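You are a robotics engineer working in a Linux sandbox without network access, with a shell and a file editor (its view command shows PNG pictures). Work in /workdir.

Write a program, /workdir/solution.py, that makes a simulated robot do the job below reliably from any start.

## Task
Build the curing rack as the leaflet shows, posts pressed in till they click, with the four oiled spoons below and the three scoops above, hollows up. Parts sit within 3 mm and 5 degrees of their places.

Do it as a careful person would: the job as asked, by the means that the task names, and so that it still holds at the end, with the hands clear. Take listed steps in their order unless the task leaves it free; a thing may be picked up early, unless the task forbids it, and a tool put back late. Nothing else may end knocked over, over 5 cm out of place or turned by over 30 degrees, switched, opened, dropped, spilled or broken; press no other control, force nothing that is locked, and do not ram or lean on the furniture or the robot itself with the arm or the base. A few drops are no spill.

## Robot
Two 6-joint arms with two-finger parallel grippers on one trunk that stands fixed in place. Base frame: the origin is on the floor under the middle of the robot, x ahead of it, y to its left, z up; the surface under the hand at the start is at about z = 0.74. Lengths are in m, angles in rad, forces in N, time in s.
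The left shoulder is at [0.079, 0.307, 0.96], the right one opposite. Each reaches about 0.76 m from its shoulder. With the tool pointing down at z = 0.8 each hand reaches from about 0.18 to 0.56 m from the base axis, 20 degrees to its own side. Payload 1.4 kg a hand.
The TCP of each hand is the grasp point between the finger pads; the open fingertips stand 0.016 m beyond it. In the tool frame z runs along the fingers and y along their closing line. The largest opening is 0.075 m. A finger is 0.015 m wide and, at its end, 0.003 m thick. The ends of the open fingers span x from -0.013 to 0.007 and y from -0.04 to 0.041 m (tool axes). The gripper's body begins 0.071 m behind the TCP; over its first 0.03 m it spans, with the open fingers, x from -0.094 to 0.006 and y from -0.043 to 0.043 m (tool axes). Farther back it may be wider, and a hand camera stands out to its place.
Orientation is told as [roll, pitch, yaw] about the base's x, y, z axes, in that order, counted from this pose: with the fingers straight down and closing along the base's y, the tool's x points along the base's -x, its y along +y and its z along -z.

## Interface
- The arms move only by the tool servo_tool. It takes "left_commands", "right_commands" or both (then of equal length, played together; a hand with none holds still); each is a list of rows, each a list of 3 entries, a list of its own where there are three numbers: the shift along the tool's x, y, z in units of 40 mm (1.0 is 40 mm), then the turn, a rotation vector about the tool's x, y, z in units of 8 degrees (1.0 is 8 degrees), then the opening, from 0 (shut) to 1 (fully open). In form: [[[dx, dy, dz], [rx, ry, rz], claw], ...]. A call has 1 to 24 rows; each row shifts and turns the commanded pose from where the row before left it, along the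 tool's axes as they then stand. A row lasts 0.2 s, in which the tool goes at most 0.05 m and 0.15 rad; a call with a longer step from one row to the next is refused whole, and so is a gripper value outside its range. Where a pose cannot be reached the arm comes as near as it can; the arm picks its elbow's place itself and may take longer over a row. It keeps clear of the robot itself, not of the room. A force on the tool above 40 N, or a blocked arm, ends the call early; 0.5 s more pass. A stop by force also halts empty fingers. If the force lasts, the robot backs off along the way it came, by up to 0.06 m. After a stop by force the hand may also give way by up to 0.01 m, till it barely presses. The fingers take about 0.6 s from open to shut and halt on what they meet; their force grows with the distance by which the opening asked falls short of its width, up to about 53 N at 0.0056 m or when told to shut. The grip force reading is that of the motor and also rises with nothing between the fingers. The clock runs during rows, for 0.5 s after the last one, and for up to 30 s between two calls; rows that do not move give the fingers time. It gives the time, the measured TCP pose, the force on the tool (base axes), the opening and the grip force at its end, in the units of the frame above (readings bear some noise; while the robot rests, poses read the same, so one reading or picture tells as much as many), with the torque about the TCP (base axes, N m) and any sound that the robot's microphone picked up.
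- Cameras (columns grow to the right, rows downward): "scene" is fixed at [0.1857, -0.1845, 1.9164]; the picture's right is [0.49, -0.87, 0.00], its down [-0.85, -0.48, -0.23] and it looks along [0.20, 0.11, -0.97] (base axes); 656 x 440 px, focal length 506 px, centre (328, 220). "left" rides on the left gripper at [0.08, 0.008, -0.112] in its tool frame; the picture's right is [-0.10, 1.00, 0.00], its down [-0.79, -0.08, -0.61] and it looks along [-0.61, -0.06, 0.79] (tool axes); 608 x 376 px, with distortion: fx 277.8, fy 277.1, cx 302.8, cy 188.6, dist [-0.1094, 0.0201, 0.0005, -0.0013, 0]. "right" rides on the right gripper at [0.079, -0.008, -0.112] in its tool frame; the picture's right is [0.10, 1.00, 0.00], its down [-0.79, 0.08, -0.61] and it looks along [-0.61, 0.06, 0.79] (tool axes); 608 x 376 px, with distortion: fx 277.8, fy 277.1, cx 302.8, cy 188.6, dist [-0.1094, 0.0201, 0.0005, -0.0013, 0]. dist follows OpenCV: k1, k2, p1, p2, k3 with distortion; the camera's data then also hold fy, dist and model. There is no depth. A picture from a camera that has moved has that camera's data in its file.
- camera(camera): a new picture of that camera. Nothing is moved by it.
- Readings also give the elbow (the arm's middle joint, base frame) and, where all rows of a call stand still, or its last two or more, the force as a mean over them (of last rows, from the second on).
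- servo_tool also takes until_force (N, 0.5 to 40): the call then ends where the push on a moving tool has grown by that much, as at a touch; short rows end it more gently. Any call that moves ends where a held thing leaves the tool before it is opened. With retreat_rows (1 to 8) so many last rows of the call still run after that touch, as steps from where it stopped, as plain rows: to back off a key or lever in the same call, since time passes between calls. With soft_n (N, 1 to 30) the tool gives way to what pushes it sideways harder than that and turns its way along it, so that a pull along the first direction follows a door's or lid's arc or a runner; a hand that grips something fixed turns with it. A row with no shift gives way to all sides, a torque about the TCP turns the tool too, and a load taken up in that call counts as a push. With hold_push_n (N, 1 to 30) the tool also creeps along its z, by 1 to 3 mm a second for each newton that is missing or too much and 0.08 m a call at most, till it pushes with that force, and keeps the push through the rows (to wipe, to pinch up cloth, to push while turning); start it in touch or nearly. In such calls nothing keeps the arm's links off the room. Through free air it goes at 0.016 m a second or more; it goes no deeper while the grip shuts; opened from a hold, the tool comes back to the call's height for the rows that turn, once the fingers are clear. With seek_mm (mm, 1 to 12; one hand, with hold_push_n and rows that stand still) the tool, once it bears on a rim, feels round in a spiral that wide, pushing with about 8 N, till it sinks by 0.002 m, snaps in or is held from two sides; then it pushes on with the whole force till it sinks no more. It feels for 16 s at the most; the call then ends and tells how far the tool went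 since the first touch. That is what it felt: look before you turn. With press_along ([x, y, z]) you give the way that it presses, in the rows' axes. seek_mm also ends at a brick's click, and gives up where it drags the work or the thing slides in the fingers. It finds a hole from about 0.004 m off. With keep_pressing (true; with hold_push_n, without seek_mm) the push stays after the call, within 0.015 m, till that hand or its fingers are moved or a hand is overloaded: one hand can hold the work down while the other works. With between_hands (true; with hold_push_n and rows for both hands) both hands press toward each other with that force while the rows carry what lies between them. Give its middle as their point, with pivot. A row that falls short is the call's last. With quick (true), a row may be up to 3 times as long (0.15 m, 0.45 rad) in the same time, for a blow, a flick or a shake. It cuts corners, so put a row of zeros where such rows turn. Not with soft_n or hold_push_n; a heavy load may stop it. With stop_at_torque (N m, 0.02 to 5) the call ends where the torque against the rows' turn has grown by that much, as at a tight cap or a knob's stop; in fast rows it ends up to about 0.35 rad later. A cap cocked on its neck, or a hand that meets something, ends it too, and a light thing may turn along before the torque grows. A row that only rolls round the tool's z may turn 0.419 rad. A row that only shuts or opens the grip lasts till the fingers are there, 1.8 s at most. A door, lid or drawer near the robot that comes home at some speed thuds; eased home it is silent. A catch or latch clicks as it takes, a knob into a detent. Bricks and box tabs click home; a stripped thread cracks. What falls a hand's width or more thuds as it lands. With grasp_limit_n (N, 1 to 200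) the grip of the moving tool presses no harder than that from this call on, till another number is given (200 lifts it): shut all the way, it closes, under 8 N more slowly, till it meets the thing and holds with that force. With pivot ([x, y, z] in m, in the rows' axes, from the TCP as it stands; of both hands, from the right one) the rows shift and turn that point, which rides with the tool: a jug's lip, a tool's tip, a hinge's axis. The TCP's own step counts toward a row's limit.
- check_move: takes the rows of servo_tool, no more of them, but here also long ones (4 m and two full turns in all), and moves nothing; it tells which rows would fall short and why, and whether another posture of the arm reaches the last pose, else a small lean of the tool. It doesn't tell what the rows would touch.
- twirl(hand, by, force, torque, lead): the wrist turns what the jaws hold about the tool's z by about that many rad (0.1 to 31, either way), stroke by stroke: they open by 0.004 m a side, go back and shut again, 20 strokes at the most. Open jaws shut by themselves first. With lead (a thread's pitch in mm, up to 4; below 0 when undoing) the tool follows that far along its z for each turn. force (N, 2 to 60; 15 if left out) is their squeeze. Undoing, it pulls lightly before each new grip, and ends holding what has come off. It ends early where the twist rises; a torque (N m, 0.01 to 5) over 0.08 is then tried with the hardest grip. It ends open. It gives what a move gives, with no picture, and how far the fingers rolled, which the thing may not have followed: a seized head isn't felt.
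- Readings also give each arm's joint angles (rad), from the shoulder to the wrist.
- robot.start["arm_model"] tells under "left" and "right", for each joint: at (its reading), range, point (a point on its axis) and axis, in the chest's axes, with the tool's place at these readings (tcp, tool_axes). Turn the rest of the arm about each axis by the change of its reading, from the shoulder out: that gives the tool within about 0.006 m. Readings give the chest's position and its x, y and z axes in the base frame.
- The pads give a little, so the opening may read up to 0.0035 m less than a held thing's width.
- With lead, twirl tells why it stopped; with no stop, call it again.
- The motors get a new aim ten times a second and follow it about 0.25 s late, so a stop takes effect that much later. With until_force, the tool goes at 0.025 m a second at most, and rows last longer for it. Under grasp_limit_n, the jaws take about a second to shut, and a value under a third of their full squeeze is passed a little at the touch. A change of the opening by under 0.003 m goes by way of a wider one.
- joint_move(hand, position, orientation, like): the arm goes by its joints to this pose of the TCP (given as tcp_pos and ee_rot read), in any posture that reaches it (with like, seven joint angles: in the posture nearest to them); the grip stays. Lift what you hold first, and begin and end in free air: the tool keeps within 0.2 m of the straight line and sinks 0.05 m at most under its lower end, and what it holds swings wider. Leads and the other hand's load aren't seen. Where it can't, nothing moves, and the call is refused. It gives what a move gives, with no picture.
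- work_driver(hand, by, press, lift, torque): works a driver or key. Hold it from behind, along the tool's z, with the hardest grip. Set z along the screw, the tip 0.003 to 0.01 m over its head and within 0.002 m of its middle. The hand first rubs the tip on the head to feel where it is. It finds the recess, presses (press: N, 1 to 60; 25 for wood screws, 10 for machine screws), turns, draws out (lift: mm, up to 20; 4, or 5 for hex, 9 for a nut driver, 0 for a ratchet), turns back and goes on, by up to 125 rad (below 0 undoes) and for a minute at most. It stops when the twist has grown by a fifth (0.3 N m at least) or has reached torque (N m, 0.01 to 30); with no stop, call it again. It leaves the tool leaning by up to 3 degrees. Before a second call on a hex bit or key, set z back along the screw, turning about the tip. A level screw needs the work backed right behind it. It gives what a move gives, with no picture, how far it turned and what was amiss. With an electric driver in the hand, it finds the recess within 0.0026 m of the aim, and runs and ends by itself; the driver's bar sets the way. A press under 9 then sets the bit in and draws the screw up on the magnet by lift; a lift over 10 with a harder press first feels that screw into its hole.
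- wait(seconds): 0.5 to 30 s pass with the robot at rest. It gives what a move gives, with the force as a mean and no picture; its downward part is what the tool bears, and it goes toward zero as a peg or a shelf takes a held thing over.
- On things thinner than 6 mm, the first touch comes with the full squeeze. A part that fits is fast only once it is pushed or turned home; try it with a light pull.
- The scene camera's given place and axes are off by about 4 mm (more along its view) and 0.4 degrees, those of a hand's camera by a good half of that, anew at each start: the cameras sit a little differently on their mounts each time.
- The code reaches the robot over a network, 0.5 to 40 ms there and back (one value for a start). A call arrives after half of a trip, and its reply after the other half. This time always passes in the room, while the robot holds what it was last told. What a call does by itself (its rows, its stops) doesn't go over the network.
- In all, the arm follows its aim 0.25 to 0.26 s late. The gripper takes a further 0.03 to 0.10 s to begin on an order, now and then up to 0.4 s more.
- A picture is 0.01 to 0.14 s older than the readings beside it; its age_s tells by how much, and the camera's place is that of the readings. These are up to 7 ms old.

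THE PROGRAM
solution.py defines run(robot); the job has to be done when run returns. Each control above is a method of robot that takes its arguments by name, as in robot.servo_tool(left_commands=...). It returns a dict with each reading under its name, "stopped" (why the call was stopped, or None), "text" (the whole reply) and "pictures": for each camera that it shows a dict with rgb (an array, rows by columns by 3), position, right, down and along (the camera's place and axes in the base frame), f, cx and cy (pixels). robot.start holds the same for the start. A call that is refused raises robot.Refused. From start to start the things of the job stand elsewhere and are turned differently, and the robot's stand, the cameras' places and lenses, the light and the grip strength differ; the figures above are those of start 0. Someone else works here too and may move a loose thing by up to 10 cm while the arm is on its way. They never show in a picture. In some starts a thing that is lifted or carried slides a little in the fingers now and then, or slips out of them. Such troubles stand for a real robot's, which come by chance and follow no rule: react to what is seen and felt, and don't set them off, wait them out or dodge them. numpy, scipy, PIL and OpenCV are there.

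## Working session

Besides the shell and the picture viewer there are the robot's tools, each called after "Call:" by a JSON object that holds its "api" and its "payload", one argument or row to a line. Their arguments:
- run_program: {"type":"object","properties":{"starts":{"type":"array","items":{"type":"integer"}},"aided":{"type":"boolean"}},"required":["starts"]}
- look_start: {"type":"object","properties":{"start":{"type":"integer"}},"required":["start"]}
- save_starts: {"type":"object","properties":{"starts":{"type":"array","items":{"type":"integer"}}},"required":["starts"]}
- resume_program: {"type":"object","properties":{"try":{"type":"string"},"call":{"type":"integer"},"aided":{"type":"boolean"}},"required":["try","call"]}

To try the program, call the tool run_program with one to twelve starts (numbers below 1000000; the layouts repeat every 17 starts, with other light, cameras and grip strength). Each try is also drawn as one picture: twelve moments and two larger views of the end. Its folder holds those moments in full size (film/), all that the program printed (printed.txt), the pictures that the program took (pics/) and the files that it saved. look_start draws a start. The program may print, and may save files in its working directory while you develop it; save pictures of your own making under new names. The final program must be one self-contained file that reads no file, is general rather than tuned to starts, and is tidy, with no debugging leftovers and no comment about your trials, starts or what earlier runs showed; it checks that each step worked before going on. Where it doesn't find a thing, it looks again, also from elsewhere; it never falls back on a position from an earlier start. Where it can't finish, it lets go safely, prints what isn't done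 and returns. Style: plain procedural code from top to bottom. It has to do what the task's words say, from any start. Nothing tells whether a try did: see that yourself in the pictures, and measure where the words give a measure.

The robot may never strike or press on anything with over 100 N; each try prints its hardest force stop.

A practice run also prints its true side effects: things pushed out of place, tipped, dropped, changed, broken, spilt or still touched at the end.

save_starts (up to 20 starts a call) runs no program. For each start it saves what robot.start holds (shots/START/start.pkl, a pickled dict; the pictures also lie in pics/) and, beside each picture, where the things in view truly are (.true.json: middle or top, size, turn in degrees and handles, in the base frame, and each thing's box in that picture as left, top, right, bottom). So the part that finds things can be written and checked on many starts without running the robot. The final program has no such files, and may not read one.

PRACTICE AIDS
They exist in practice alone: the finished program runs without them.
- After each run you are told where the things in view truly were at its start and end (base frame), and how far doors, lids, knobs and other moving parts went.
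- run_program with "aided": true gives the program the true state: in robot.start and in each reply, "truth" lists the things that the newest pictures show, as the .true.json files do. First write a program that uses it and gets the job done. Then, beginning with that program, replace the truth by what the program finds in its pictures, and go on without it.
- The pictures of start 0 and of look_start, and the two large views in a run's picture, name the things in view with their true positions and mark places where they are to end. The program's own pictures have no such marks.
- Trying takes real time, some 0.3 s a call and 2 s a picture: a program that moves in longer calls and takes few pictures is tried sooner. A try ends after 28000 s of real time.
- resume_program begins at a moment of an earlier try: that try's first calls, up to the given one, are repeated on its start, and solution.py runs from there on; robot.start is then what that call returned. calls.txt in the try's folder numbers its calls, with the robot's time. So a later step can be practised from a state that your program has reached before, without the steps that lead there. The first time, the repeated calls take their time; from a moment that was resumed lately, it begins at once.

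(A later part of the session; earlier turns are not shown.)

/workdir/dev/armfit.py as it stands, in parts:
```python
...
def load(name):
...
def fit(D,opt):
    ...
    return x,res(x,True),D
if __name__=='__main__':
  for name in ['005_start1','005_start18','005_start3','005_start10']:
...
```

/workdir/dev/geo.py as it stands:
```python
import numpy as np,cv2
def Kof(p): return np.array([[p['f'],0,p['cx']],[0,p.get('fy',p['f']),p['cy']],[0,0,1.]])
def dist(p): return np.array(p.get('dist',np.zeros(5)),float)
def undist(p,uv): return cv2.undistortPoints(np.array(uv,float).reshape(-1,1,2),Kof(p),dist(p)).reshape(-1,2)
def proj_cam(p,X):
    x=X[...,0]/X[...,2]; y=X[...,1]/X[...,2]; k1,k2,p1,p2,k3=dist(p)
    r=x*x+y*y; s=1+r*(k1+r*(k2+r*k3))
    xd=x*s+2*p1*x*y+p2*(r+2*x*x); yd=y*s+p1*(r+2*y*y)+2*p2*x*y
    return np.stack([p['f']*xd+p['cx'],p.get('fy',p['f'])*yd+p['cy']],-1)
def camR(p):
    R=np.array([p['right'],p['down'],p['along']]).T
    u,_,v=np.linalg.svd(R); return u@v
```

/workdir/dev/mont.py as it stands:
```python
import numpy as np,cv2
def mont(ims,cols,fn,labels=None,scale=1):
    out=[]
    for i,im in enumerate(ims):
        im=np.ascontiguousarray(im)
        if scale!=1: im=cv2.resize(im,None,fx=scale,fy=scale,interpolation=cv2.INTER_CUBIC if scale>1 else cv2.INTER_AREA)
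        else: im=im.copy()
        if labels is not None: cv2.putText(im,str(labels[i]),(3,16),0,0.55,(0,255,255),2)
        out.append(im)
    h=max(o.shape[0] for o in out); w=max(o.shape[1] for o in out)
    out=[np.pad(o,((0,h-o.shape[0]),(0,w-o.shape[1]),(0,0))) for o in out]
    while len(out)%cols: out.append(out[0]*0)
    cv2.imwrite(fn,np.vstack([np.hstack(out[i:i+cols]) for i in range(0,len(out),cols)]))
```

```bash
cd /workdir/dev; export OMP_NUM_THREADS=1 OPENBLAS_NUM_THREADS=1; cat > t1.py <<'EOF'
from armfit import *
for name in ['005_start1','005_start18','005_start3','005_start10']:
    D=pickle.load(open(f'D_{name}.pkl','rb'))
    x,r,D=fit(D,'cbdB'); print(name,np.sqrt((r**2).mean(0)),'gauge',np.degrees(x[2*NP:2*NP+3]),x[2*NP+3:]*1000)
    for k,h in enumerate(SIDE):
        y=x[k*NP:(k+1)*NP]; d=np.degrees
        print(h[0],'off',d(y[:6]),'c',d(y[6:12]),'b',d(y[12:18]),'d',d(y[18:24]))
        print('   cam',d(y[30:33]),y[33:36]*1e3,'base',d(y[36:39]),y[39:42]*1e3)
print(np.array([d['tau'] for d in D]).mean(0),np.array([d['tau'] for d in D]).std(0))
for h in SIDE:
    E=[d for d in D if d['h']==h]
    print(h,E[0]['mp']*1e3,E[0]['mR'].T*100)
    e=np.degrees([d['qi']-d['qc'] for d in E]); s=np.array([np.tanh(d['dq']/.02) for d in E]); tau=np.array([d['tau'] for d in E])
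    for j in range(6):
        A=np.c_[np.ones(len(e)),s[:,j],tau[:,j]-tau[:,j].mean()]; c=np.linalg.lstsq(A,e[:,j],rcond=None)[0]; print(' track',j,c,(e[:,j]-A@c).std().round(2))
    print(' qi-qread',np.degrees([d['qi']-d['q'] for d in E]).std(0))
EOF
python3 t1.py
```

```text
005_start1 [0.41 0.55 0.34 0.05 0.07 0.1 ] gauge [-0.56 -0.2   0.21] [ 4.55  0.54 -3.56  9.91]
l off [ 0.85 -0.55  0.2  -0.98  2.09  0.36] c [-0.    0.04  0.    0.38  0.5   0.  ] b [ 0.   -0.06  0.02  0.07  0.08 -0.  ] d [-0.06 -0.05 -0.01 -0.03 -0.1  -0.07]
   cam [ 0.01 -0.28 -0.05] [-1.92  1.15  0.08] base [0.05 0.73 0.09] [0.1  0.86 0.43]
r off [ 0.45  0.51 -0.07 -1.57  0.42 -1.14] c [-0.    0.04 -0.05  0.49  0.74  0.  ] b [ 0.    0.06 -0.01  0.07  0.02 -0.  ] d [-0.09 -0.06 -0.04 -0.05 -0.11 -0.08]
   cam [-0.09  0.01  0.02] [ 3.5  -1.38 -2.64] base [-0.03 -0.39  0.05] [-0.12 -0.86 -0.42]
005_start18 [0.36 0.46 0.36 0.04 0.06 0.1 ] gauge [-0.47 -0.33  0.1 ] [ 4.03 -1.01 -1.52  2.78]
l off [ 0.64 -0.21 -0.2  -1.34  2.21  0.04] c [0.   0.03 0.12 0.14 0.39 0.  ] b [-0.   -0.02 -0.02  0.11  0.11  0.  ] d [-0.04 -0.05 -0.02 -0.05 -0.08 -0.07]
   cam [ 0.12 -0.24  0.05] [-0.45 -1.05 -1.86] base [0.24 0.62 0.07] [1.04 0.49 1.73]
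r off [ 0.24  0.45 -0.11 -1.74  0.54 -0.97] c [ 0.    0.04 -0.02  0.47  0.64  0.  ] b [ 0.    0.05 -0.01  0.09  0.06  0.  ] d [-0.11 -0.06 -0.02  0.02 -0.08 -0.08]
   cam [ 0.15  0.02 -0.09] [ 1.37  1.38 -5.07] base [ 0.15 -0.31  0.03] [-1.05 -0.48 -1.72]
005_start3 [0.46 0.5  0.48 0.06 0.07 0.13] gauge [-0.27  0.69  0.2 ] [-2.23 -1.67 -1.7   6.47]
l off [ 0.58  0.8  -0.25  0.01  2.11 -1.2 ] c [-0.    0.04  0.11  0.16  0.77 -0.  ] b [-0.    0.09 -0.03  0.13  0.02 -0.  ] d [-0.08 -0.06 -0.01 -0.03 -0.11 -0.14]
   cam [-0.07 -0.33 -0.12] [-0.78  1.86 -2.83] base [ 0.2  -0.84  0.06] [1.07 0.69 0.55]
r off [ 0.05  0.22 -0.51  0.3   0.49 -0.54] c [ 0.    0.04  0.1   0.3   0.35 -0.  ] b [ 0.    0.02 -0.06  0.08  0.05  0.  ] d [-0.06 -0.06 -0.01 -0.06 -0.11 -0.11]
   cam [-0.19  0.06  0.12] [ 0.7  -3.02 -2.74] base [ 0.05 -0.11  0.01] [-1.07 -0.68 -0.55]
005_start10 [0.45 0.55 0.34 0.05 0.06 0.11] gauge [0.19 0.85 0.09] [-4.4  -5.07 -1.96  0.85]
l off [-1.1   0.43 -0.56 -0.26 -1.88 -2.34] c [ 0.    0.04  0.1   0.14  0.51 -0.  ] b [ 0.    0.05 -0.06  0.11  0.06  0.  ] d [-0.06 -0.06 -0.02 -0.04 -0.06 -0.08]
   cam [-0.01 -0.14 -0.07] [ 2.    0.34 -0.42] base [-0.26 -0.25 -0.12] [-0.52 -0.37  0.28]
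r off [-0.8   0.09  0.14  1.81 -0.78 -1.08] c [ 0.    0.04 -0.03  0.4   0.36  0.  ] b [0.   0.01 0.02 0.12 0.09 0.  ] d [-0.04 -0.08 -0.03 -0.05 -0.1  -0.07]
   cam [-0.09 -0.17 -0.04] [ 0.98  0.17 -0.69] base [ 0.02  0.07 -0.09] [ 0.54  0.39 -0.27]
[0.   8.12 5.16 0.13 0.01 0.  ] [0.   2.01 0.31 0.3  0.1  0.  ]
left [  80.12    8.45 -111.67] [[ -9.67  99.53  -0.07]
 [-78.7   -7.69 -61.21]
 [-60.93  -5.87  79.08]]
 track 0 [ 0.13 -0.03  0.  ] 0.13
 track 1 [-0.18 -0.28  0.02] 0.22
 track 2 [ 0.27 -0.17  0.06] 0.34
 track 3 [-0.09 -0.4   0.12] 0.26
 track 4 [ 0.12 -0.4   0.51] 0.16
 track 5 [ 0.19 -0.5  -0.  ] 0.19
 qi-qread [0.08 0.13 0.19 0.09 0.04 0.07]
right [  79.48   -7.61 -111.29] [[  9.85  99.51   0.  ]
 [-78.67   7.79 -61.24]
 [-60.95   6.03  79.05]]
 track 0 [ 0.03 -0.02  0.  ] 0.12
 track 1 [ 0.13 -0.2   0.01] 0.24
 track 2 [-0.17 -0.03 -0.03] 0.38
 track 3 [ 0.19 -0.39  0.25] 0.27
 track 4 [ 0.04 -0.5   0.7 ] 0.15
 track 5 [ 0.04 -0.5   0.  ] 0.19
 qi-qread [0.05 0.06 0.1  0.05 0.04 0.05]
```

```bash
cd /workdir
cd dev; cat > gauge.py <<'EOF'
import numpy as np,pickle,cv2
from geo import *; from kin import *
from scipy.optimize import least_squares
np.set_printoptions(precision=2,suppress=True,linewidth=200)
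def views(name):
    L=[l for l in pickle.load(open(f'/workdir/runs/{name}/log.pkl','rb')) if l['tag']=='cal']
    S=pickle.load(open(f'/workdir/dev/sfm_{name}.pkl','rb'))
    return L,S
if __name__=='__main__':
  for name in ['005_start1','005_start18','005_start3','005_start10']:
    L,S=views(name); t=[t for t in L[0]['truth'] if t['name']=='drip board'][0]
    Hm=np.array([[a*.122,b*.039,.009] for a in(1,-1) for b in(1,-1)])@rz(np.radians(t['yaw'])).T+t['centre']; H=Hm.copy()
    for rad in(22,10,7):
      for k in range(4):
        A=[];B=[]
        for l,R,C in zip(L,S['R'],S['C']):
            Y=(H[k]-C)@R
            if Y[2]<.05 or abs(Y[0]/Y[2])>1.1 or abs(Y[1]/Y[2])>.7: continue
            u,v=proj_cam(l['pic'],Y); r=rad+10; u0,v0=int(u),int(v)
            if u0<r or v0<r or u0>607-r or v0>375-r: continue
            w=cv2.GaussianBlur(l['pic']['rgb'][v0-r:v0+r+1,u0-r:u0+r+1,0],(0,0),.7); m=(w<0.68*np.percentile(w,60)).astype('u1')
            n,lab,st,ce=cv2.connectedComponentsWithStats(m)
            for i in range(1,n):
                if st[i,0]>0 and st[i,1]>0 and st[i,0]+st[i,2]<2*r and st[i,1]+st[i,3]<2*r and st[i,4]>25 and np.hypot(*(ce[i]-r))<rad:
                    d=R@np.append(undist(l['pic'],ce[i]+[u0-r,v0-r])[0],1); A.append(d/np.linalg.norm(d));B.append(C)
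        A=np.array(A);B=np.array(B)
        r=least_squares(lambda x:np.cross(x-B,A).ravel(),H[k],loss='cauchy',f_scale=.0005 if rad<20 else .002); H[k]=r.x
    a=H-H.mean(0);b=Hm-Hm.mean(0); Q=Rot.align_vectors(b,a)[0]; s=np.sqrt((b*b).sum()/(a*a).sum())
    print(name,s,Q.as_rotvec(degrees=True),((s*Q.apply(a)-b)*1e3).ravel())
    rv=Q.as_rotvec(); Q=Rot.from_rotvec([rv[0],rv[1],0]).as_matrix()
    S['R']=Q@S['R']; S['C']=s*(S['C']-H.mean(0))@Q.T+Hm.mean(0); S['X']=s*(S['X']-H.mean(0))@Q.T+Hm.mean(0)
    pickle.dump(S,open(f'g_{name}.pkl','wb'))
EOF
python3 gauge.py
cat > ortho.py <<'EOF'
from gauge import *
def gv(name):
    L,_=views(name); return L,pickle.load(open(f'/workdir/dev/g_{name}.pkl','rb'))
def planeview(L,S,o,u,v,nu,nv,res,pref,top=3,hand=None):
    "picture of the plane through o spanned by u (right), v (down), from the views that look most nearly along pref"
    a,b=np.meshgrid(np.arange(nu)*res,np.arange(nv)*res); X=np.array(o)+a[...,None]*np.array(u)+b[...,None]*np.array(v)
    acc=np.zeros((nv,nu,3));W=np.zeros((nv,nu))
    for l,R,C,n in zip(L,S['R'],S['C'],S['nobs']):
        if n<40 or (hand and l['cam']!=hand): continue
        e=X-C; Y=e@R; d=np.linalg.norm(e,axis=2); Y[...,2]=np.maximum(Y[...,2],.01); ok=(np.abs(Y[...,0]/Y[...,2])<1.3)&(np.abs(Y[...,1]/Y[...,2])<.85)
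        uv=proj_cam(l['pic'],Y).astype('f4'); uv[~ok]=-9
        m=cv2.remap(S['masks'][l['cam']],uv[...,0],uv[...,1],cv2.INTER_LINEAR)==255
        w=m*np.exp(top*10*((e/d[...,None])@pref-1))/d**4
        acc+=w[...,None]*cv2.remap(l['pic']['rgb'],uv[...,0],uv[...,1],cv2.INTER_CUBIC);W+=w
    return (acc/(W[...,None]+1e-200)).astype('u1')[:,:,::-1].copy()
if __name__=='__main__':
    L,S=gv('005_start1')
    im=planeview(L,S,[.8,.62,.758],[0,-1,0],[-1,0,0],1300,650,.001,np.array([0,0,-1.]))
    for y in range(600,-680,-100): cv2.putText(im,str(y),(620-y,12),0,.4,(0,255,255)); cv2.line(im,(620-y,0),(620-y,20),(0,255,255))
    for x in range(200,800,100): cv2.putText(im,str(x),(0,800-x),0,.4,(0,255,255)); cv2.line(im,(0,800-x),(20,800-x),(0,255,255))
    cv2.imwrite('/workdir/v/a.png',im)
    X=S['X']; k=(X[:,0]>.53)&(X[:,2]>.77)&(np.abs(X[:,1])<.2)
    r=least_squares(lambda a:X[k,0]-a[0]-a[1]*X[k,1]-a[2]*(X[k,2]-.74),[.6,0,.5],loss='cauchy',f_scale=.001); print(r.x*1000,np.degrees(np.arctan(r.x[2])),np.median(abs(r.fun)))
EOF
python3 ortho.py
```

```text
005_start1 1.0096485360584604 [-0.5  -1.07  0.07] [-0.2   0.03 -0.02  0.19 -0.04  0.02  0.18 -0.01  0.02 -0.17  0.02 -0.02]
005_start18 1.0026456116510587 [-0.58 -1.12  0.27] [-0.23  0.05 -0.05  0.22 -0.06  0.05  0.21 -0.01  0.05 -0.2   0.01 -0.05]
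005_start3 1.006366040138237 [-0.39  0.04  0.13] [-0.17  0.11 -0.01  0.14 -0.1   0.01  0.2   0.    0.01 -0.17 -0.01 -0.01]
005_start10 1.0004440985805647 [0.28 0.05 1.02] [ 0.16 -0.02  0.07 -0.14  0.   -0.07 -0.22 -0.04 -0.07  0.2   0.06  0.07]
[551.62 -16.53 576.02] 29.94259586289537 0.00027936901287581653
```

View /workdir/v/a.png

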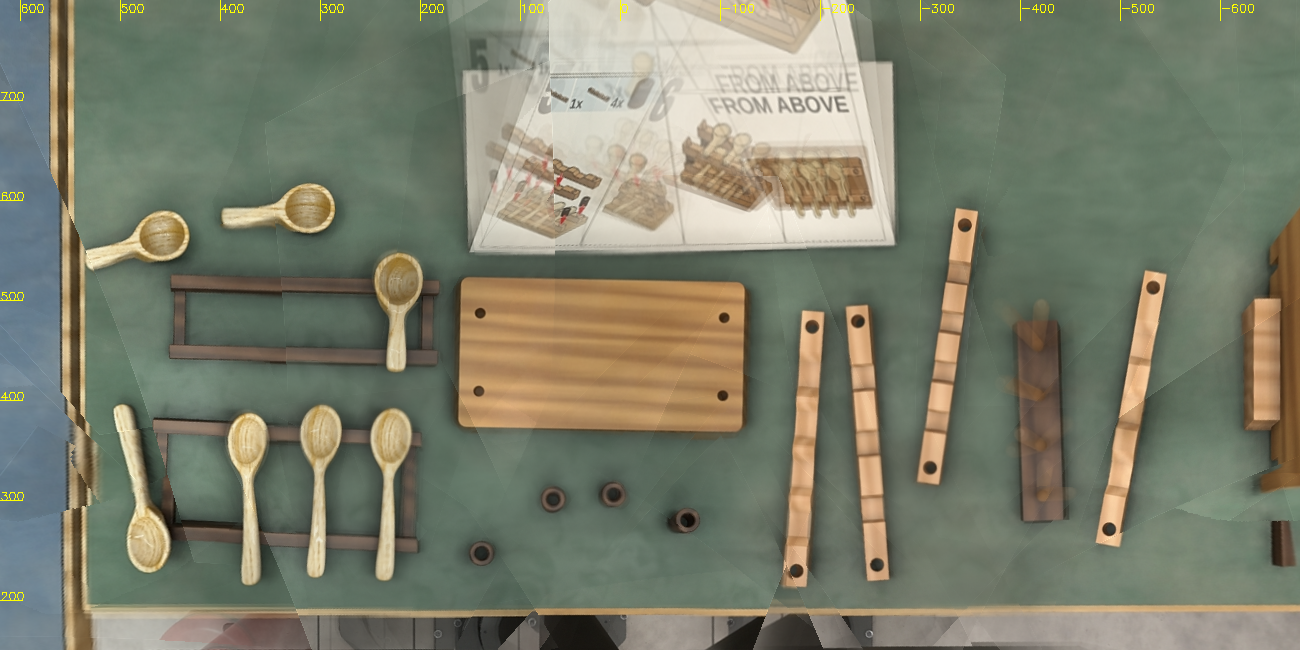

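```bash
cd /workdir/dev; cat > t2.py <<'EOF'
from ortho import *
from mont import mont
def grid(im,x0,y0,res,step=10,sy=-1):
    h,w=im.shape[:2]
    for x in range(int(np.ceil(x0/step))*step,int(x0+w*res),step):
        c=int(round((x-x0)/res)); cv2.line(im,(c,0),(c,8),(0,255,255)); cv2.putText(im,str(x),(c-10,20),0,.33,(0,255,255))
    for y in range(-400,400,step):
        r=int(round((y-y0)/res*sy))
        if 0<=r<h: cv2.line(im,(0,r),(8,r),(0,255,255)); cv2.putText(im,str(y),(10,r+4),0,.33,(0,255,255))
    return im
if __name__=='__main__':
  L,S=gv('005_start1'); out=[]
  for name in ['spoon bowl comb','spoon handle comb','scoop bowl comb','scoop handle comb']:
    t=[t for t in L[0]['truth'] if t['name']==name][0]; a=np.radians(t['yaw']); u=np.array([np.cos(a),np.sin(a),0]); n=np.array([-u[1],u[0],0]); c=np.array(t['centre']); c[2]=.74
    s=1 if name!='spoon bowl comb' else -1
    pref=-s*n*.8+[0,0,-.6]
    im=planeview(L,S,c+s*n*.011-u*.15+[0,0,.04],u,[0,0,-1],1500,220,.0002,pref,top=6,hand='right'); out.append(grid(im,-150,40,.2))
    im=planeview(L,S,c+n*.015-u*.15+[0,0,.022],u,-n,1500,150,.0002,np.array([0,0,-1.]),top=6,hand='right'); out.append(grid(im,-150,15,.2))
  cv2.imwrite('/workdir/v/a.png',np.vstack(out))
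EOF
python3 t2.py
```

```text
(no output)
```

View /workdir/v/a.png

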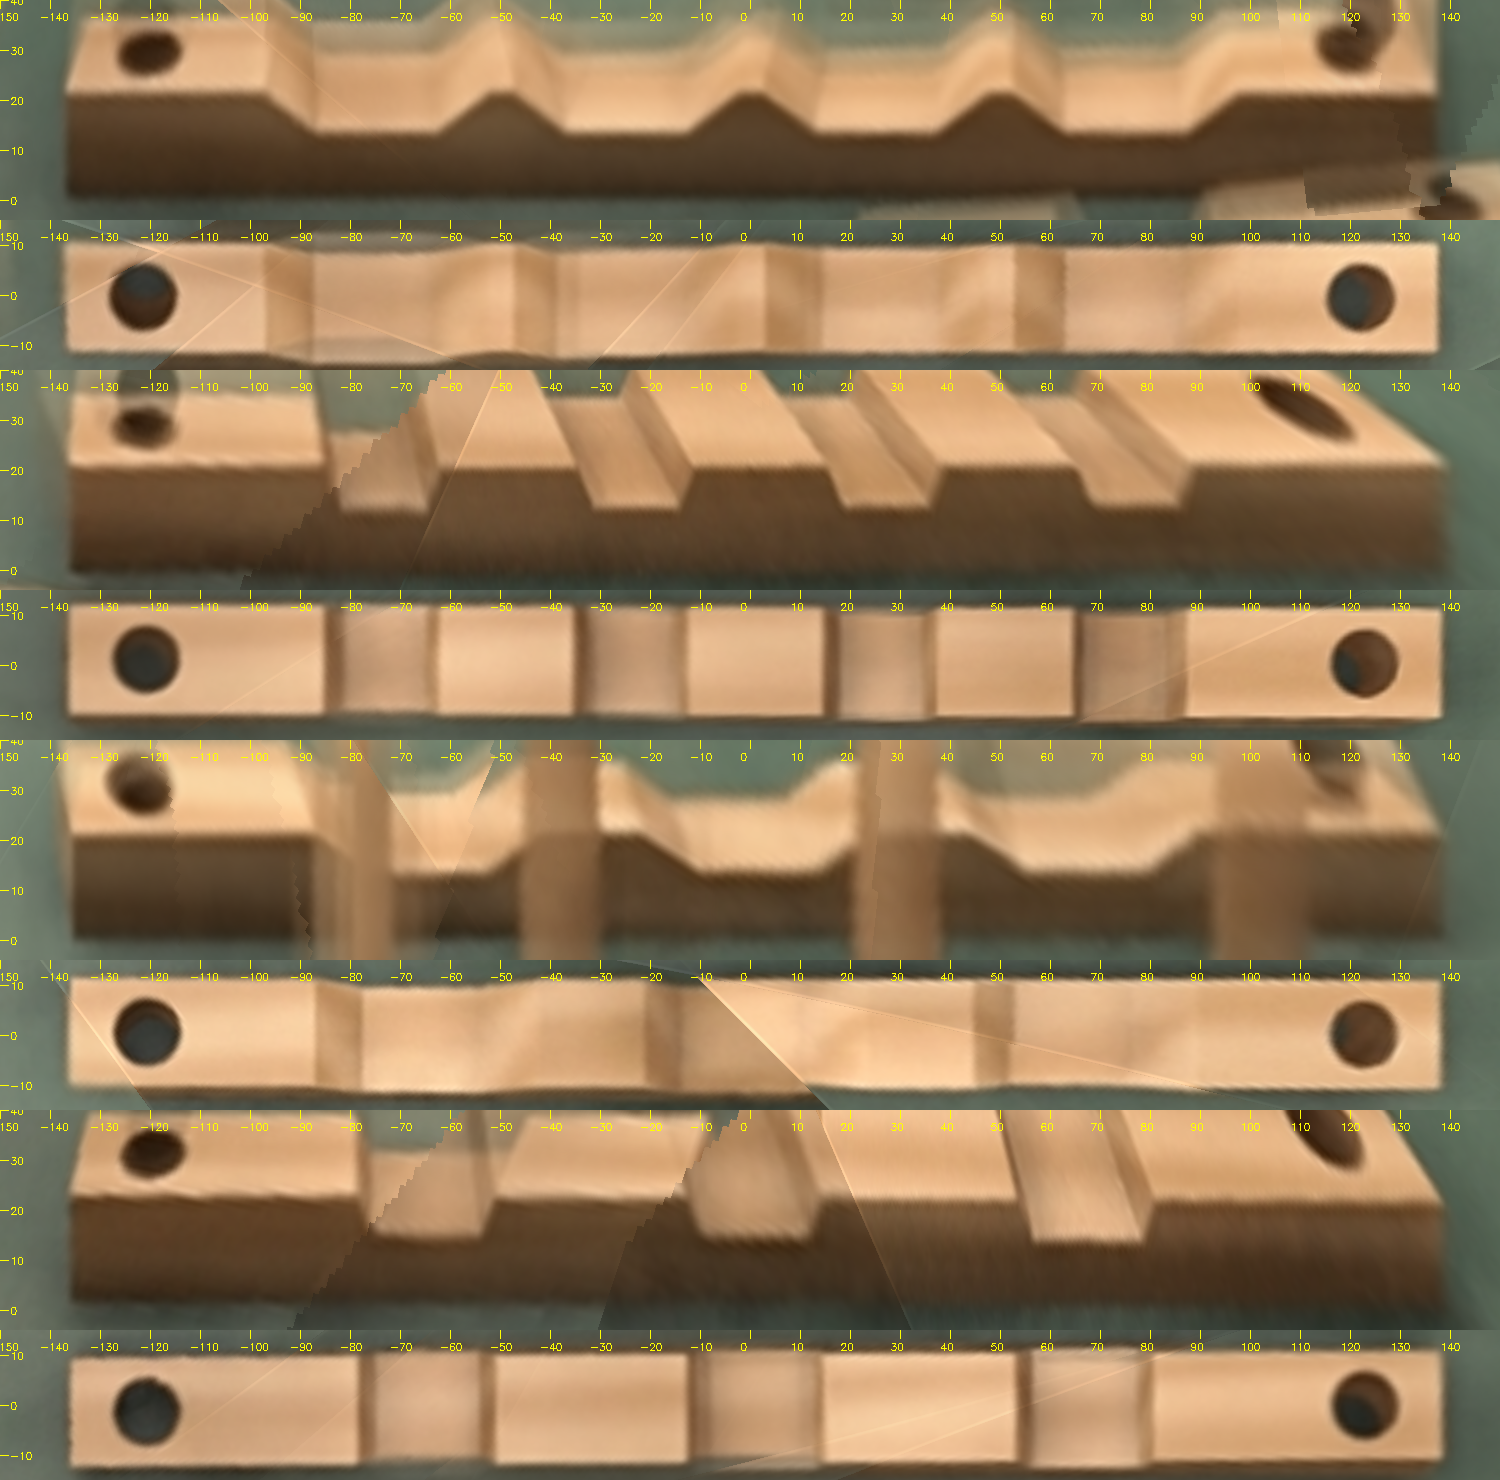

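```bash
cd /workdir/dev
cat > t3.py <<'EOF'
from t2 import *
L,S=gv('005_start1'); out=[]
u=np.array([1,.03,0]);n=np.array([-.03,1,0]);c=np.array([.379,-.420,.74])
a=planeview(L,S,c-u*.125+[0,0,.115],u,[0,0,-1],1000,480,.00025,-n*.85+[0,0,-.53],top=8,hand='right'); grid(a,-125,115,.25)
b=planeview(L,S,c+n*.03-u*.125+[0,0,.02],u,-n,1000,240,.00025,np.array([0,0,-1.]),top=8,hand='right'); grid(b,-125,30,.25)
c2=planeview(L,S,c+n*.021-u*.125+[0,0,.03],u,[0,0,-1],1000,160,.00025,-n*.85+[0,0,-.53],top=8,hand='right'); grid(c2,-125,30,.25)
A=np.vstack([a,b,c2])
r=planeview(L,S,[.54,.48,.754],[0,-1,0],[-1,0,0],620,640,.0005,np.array([0,0,-1.]),top=8,hand='left'); grid(r,-480,340,.5,20)
w=np.array([.5,0,.866])
f=planeview(L,S,np.array([.5516,.2,.74])+np.array([-.0165*.2,0,0])+w*.34,[.0165,-1,0],-w,620,450,.0008,np.array([.866,0,-.5]),top=1); grid(f,-200,340,.8,40)
B=np.vstack([r,f]); A=np.pad(A,((0,B.shape[0]-A.shape[0]),(0,0),(0,0)))
cv2.imwrite('/workdir/v/a.png',np.hstack([A,B]))
EOF
python3 t3.py
```

```text
(no output)
```

View /workdir/v/a.png

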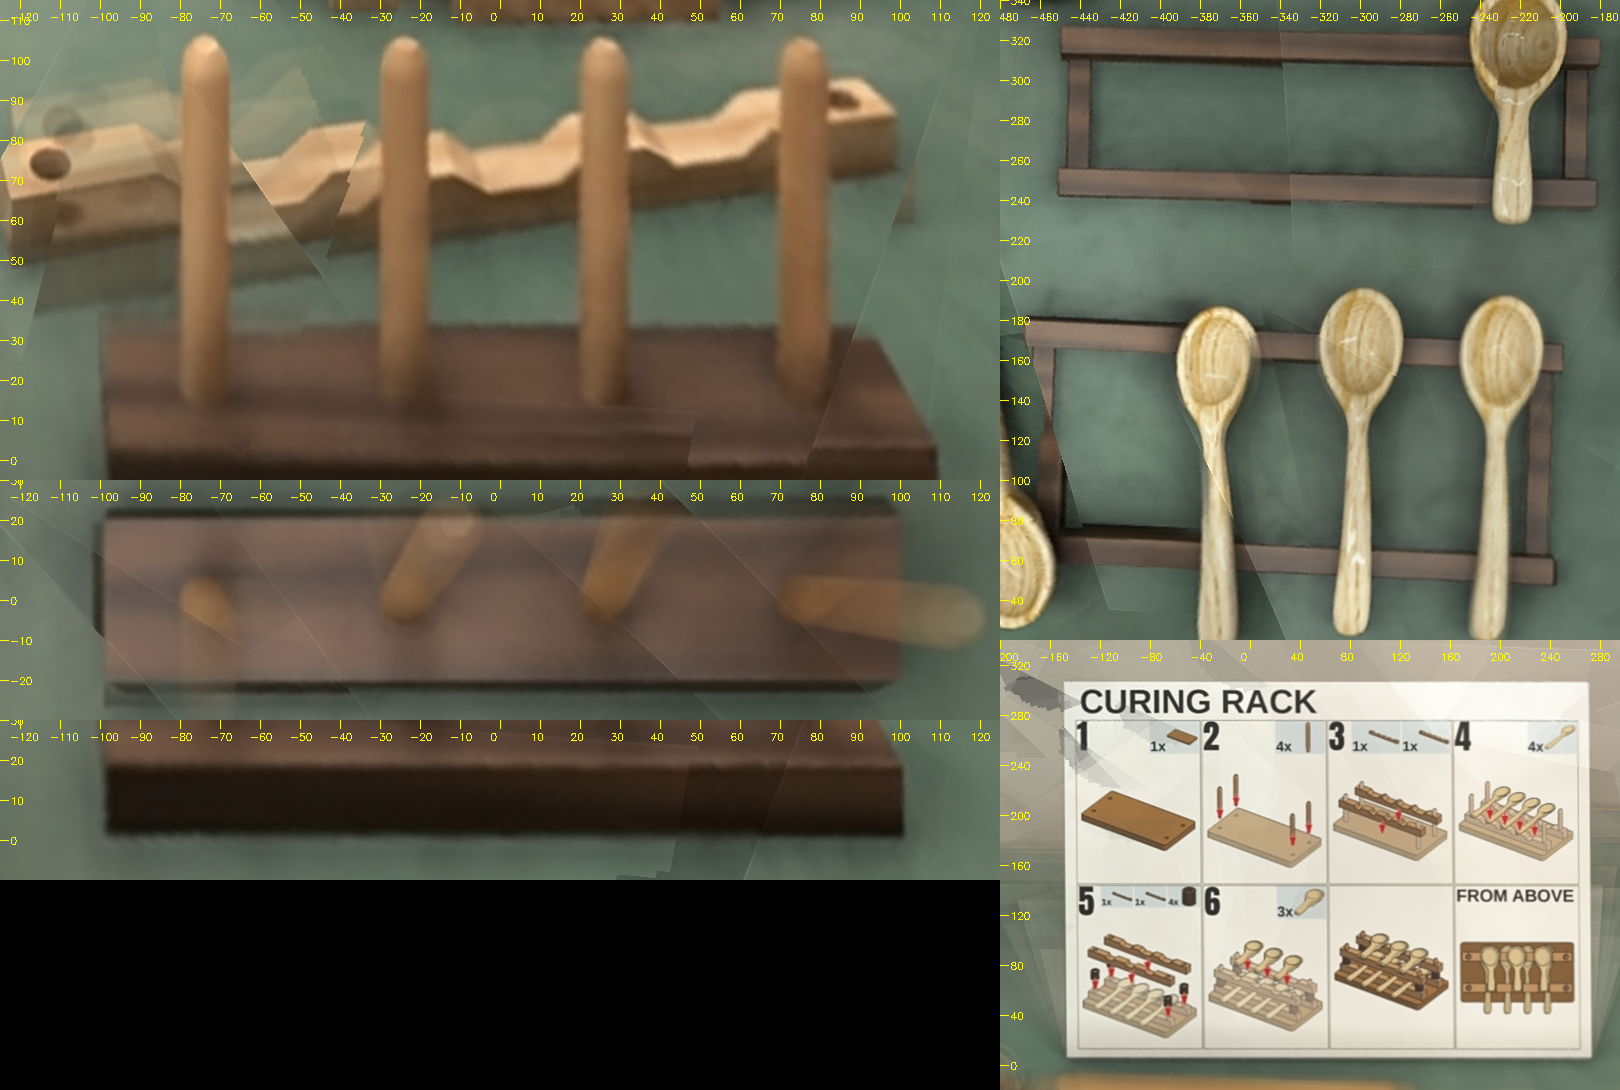

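```bash
cd /workdir/dev
cat > t4.py <<'EOF'
from t2 import *
out=[]
for run,sel in [('005_start1',[('oiled scoop',.593),('oiled scoop',.559),('oiled spoon',.311)]),('005_start10',[('oiled spoon',.364),('oiled scoop',.468)])]:
  L,S=gv(run)
  for nm,x in sel:
    t=[t for t in L[0]['truth'] if t['name']==nm and abs(t['centre'][0]-x)<.001][0]; a=np.radians(t['yaw']); u=np.array([np.cos(a),np.sin(a),0]); n=np.array([-u[1],u[0],0]); c=np.array(t['centre']); z0=t['foot_top_z'][0]; c[2]=z0
    d=c-S['C']; d/=np.linalg.norm(d,axis=1)[:,None]; 
    hz=t['size'][2]
    s=np.sign(n@(c-[.3,.2,0]))
    a=planeview(L,S,c+n*.028-u*.095+[0,0,hz],u,-n,760,224,.00025,np.array([0,0,-1.]),top=10); grid(a,-95,28,.25)
    b=planeview(L,S,c-u*.095+[0,0,.04],u,[0,0,-1],760,224,.00025,s*n*.9+[0,0,-.43],top=6); grid(b,-95,40,.25)
    out.append(np.hstack([a,b]))
cv2.imwrite('/workdir/v/a.png',np.vstack(out))
L=pickle.load(open('/workdir/runs/004_start1/log.pkl','rb'))
g=lambda i:L[i]['pic']['rgb'][::-1,::-1,::-1]
mont([g(11)[120:310,60:470],g(13)[190:340,170:580]],1,'/workdir/v/b.png',scale=3)
EOF
python3 t4.py
```

```text
(no output)
```

View /workdir/v/a.png

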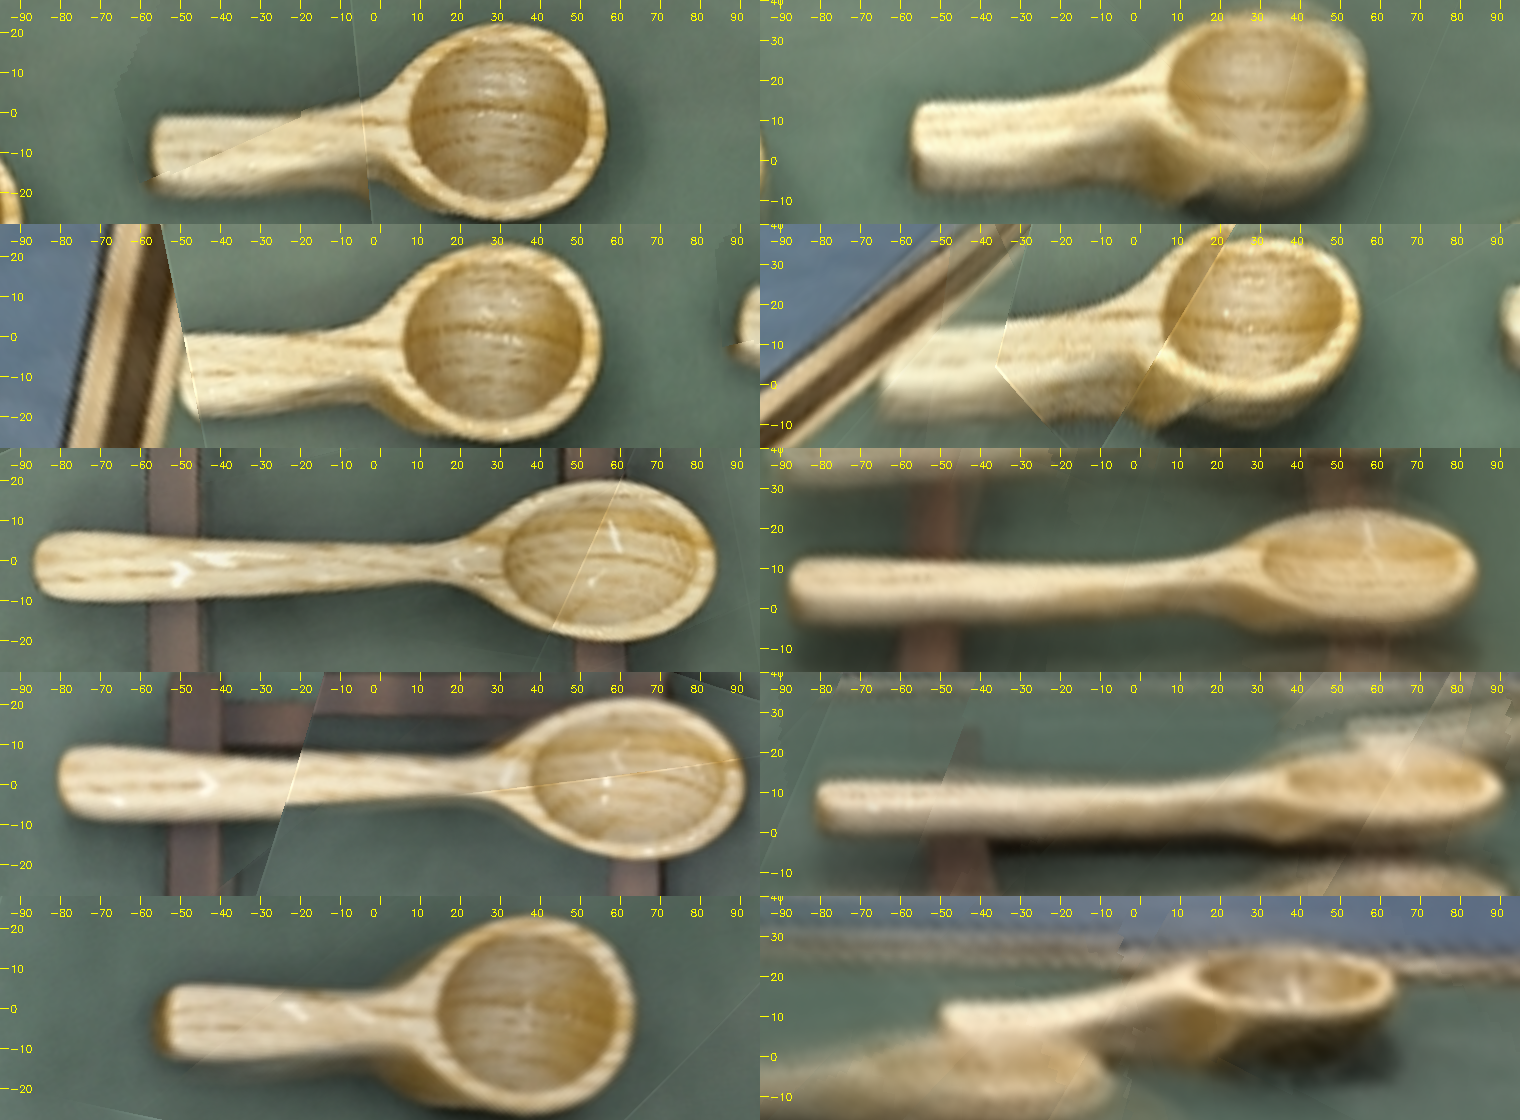

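View /workdir/v/b.png

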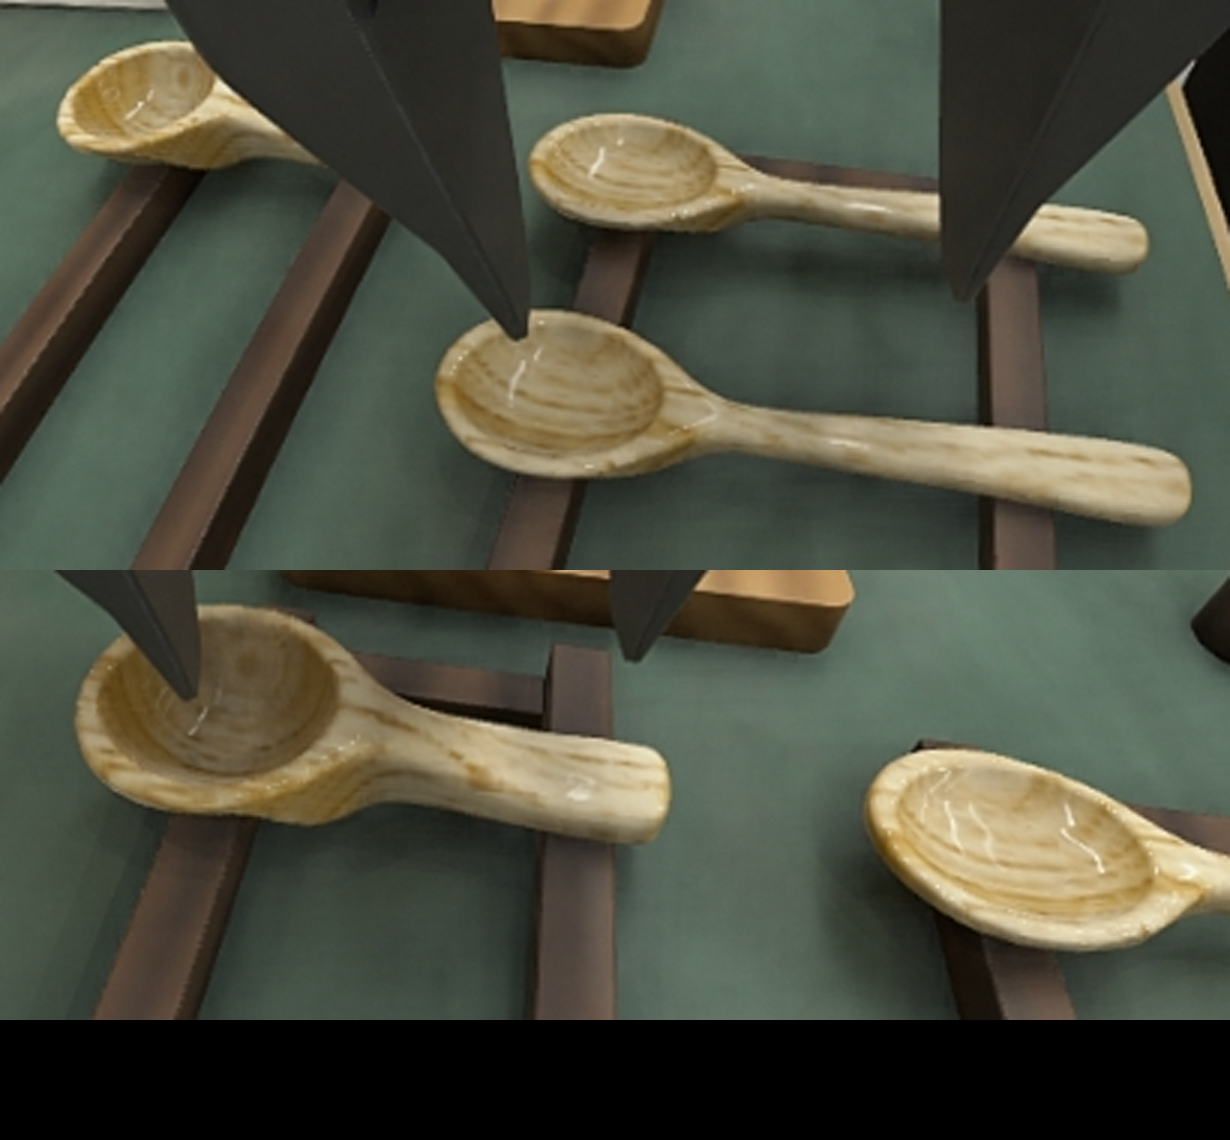

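```bash
cd /workdir/dev; cat > t5.py <<'EOF'
from t2 import *
L=pickle.load(open('/workdir/runs/005_start1/log.pkl','rb'))
def tool(l,h):
    return np.array(l['read'][h+'_tcp_pos']),rpy(l['read'][h+'_ee_rot'])
gam=lambda im:(255*(im/255.)**.6).astype('u1')
# side views of the right hand taken by the left camera, rectified on planes of the right tool
out=[]
for i,(u,v,o,x0,y0) in [(101,([1,0,0],[0,0,1],[-.12,.04,-.2],-120,-200)),(101,([1,0,0],[0,0,1],[-.12,0,-.2],-120,-200)),(103,([0,1,0],[0,0,1],[-.04,-.12,-.2],-120,-200))]:
    l=L[i]; p,R=tool(l,'right'); pic=l['pic']
    a,b=np.meshgrid(np.arange(500)*.0005,np.arange(480)*.0005); X=(np.array(o)+a[...,None]*np.array(u)+b[...,None]*np.array(v))@R.T+p
    Rc=Rot.from_rotvec(np.radians([-1.6,.65,.24])).as_matrix()@camR(pic)
    uv=proj_cam(pic,(X-pic['position'])@Rc).astype('f4'); im=gam(cv2.remap(pic['rgb'][:,:,::-1],uv[...,0],uv[...,1],cv2.INTER_CUBIC)); out.append(grid(im,x0,y0,.5,20,1))
A=np.hstack(out)
# the own fingers, seen along the tool's z from a virtual camera
out=[]
for i in [45,48,50]:
    l=L[i]; p,R=tool(l,'left'); pic=l['pic']
    a,b=np.meshgrid(np.arange(500)*.00025,np.arange(480)*.00025); X=(np.array([.004,-.0625,-.095])+a[...,None]*np.array([0,1,0])+b[...,None]*np.array([0,0,1]))@R.T+p
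    uv=proj_cam(pic,(X-pic['position'])@camR(pic)).astype('f4'); im=gam(cv2.remap(pic['rgb'][:,:,::-1],uv[...,0],uv[...,1],cv2.INTER_CUBIC)); out.append(grid(im,-62.5,-95,.25,10,1))
cv2.imwrite('/workdir/v/a.png',np.vstack([A,np.hstack(out)]))
EOF
python3 t5.py
```

```text
(no output)
```

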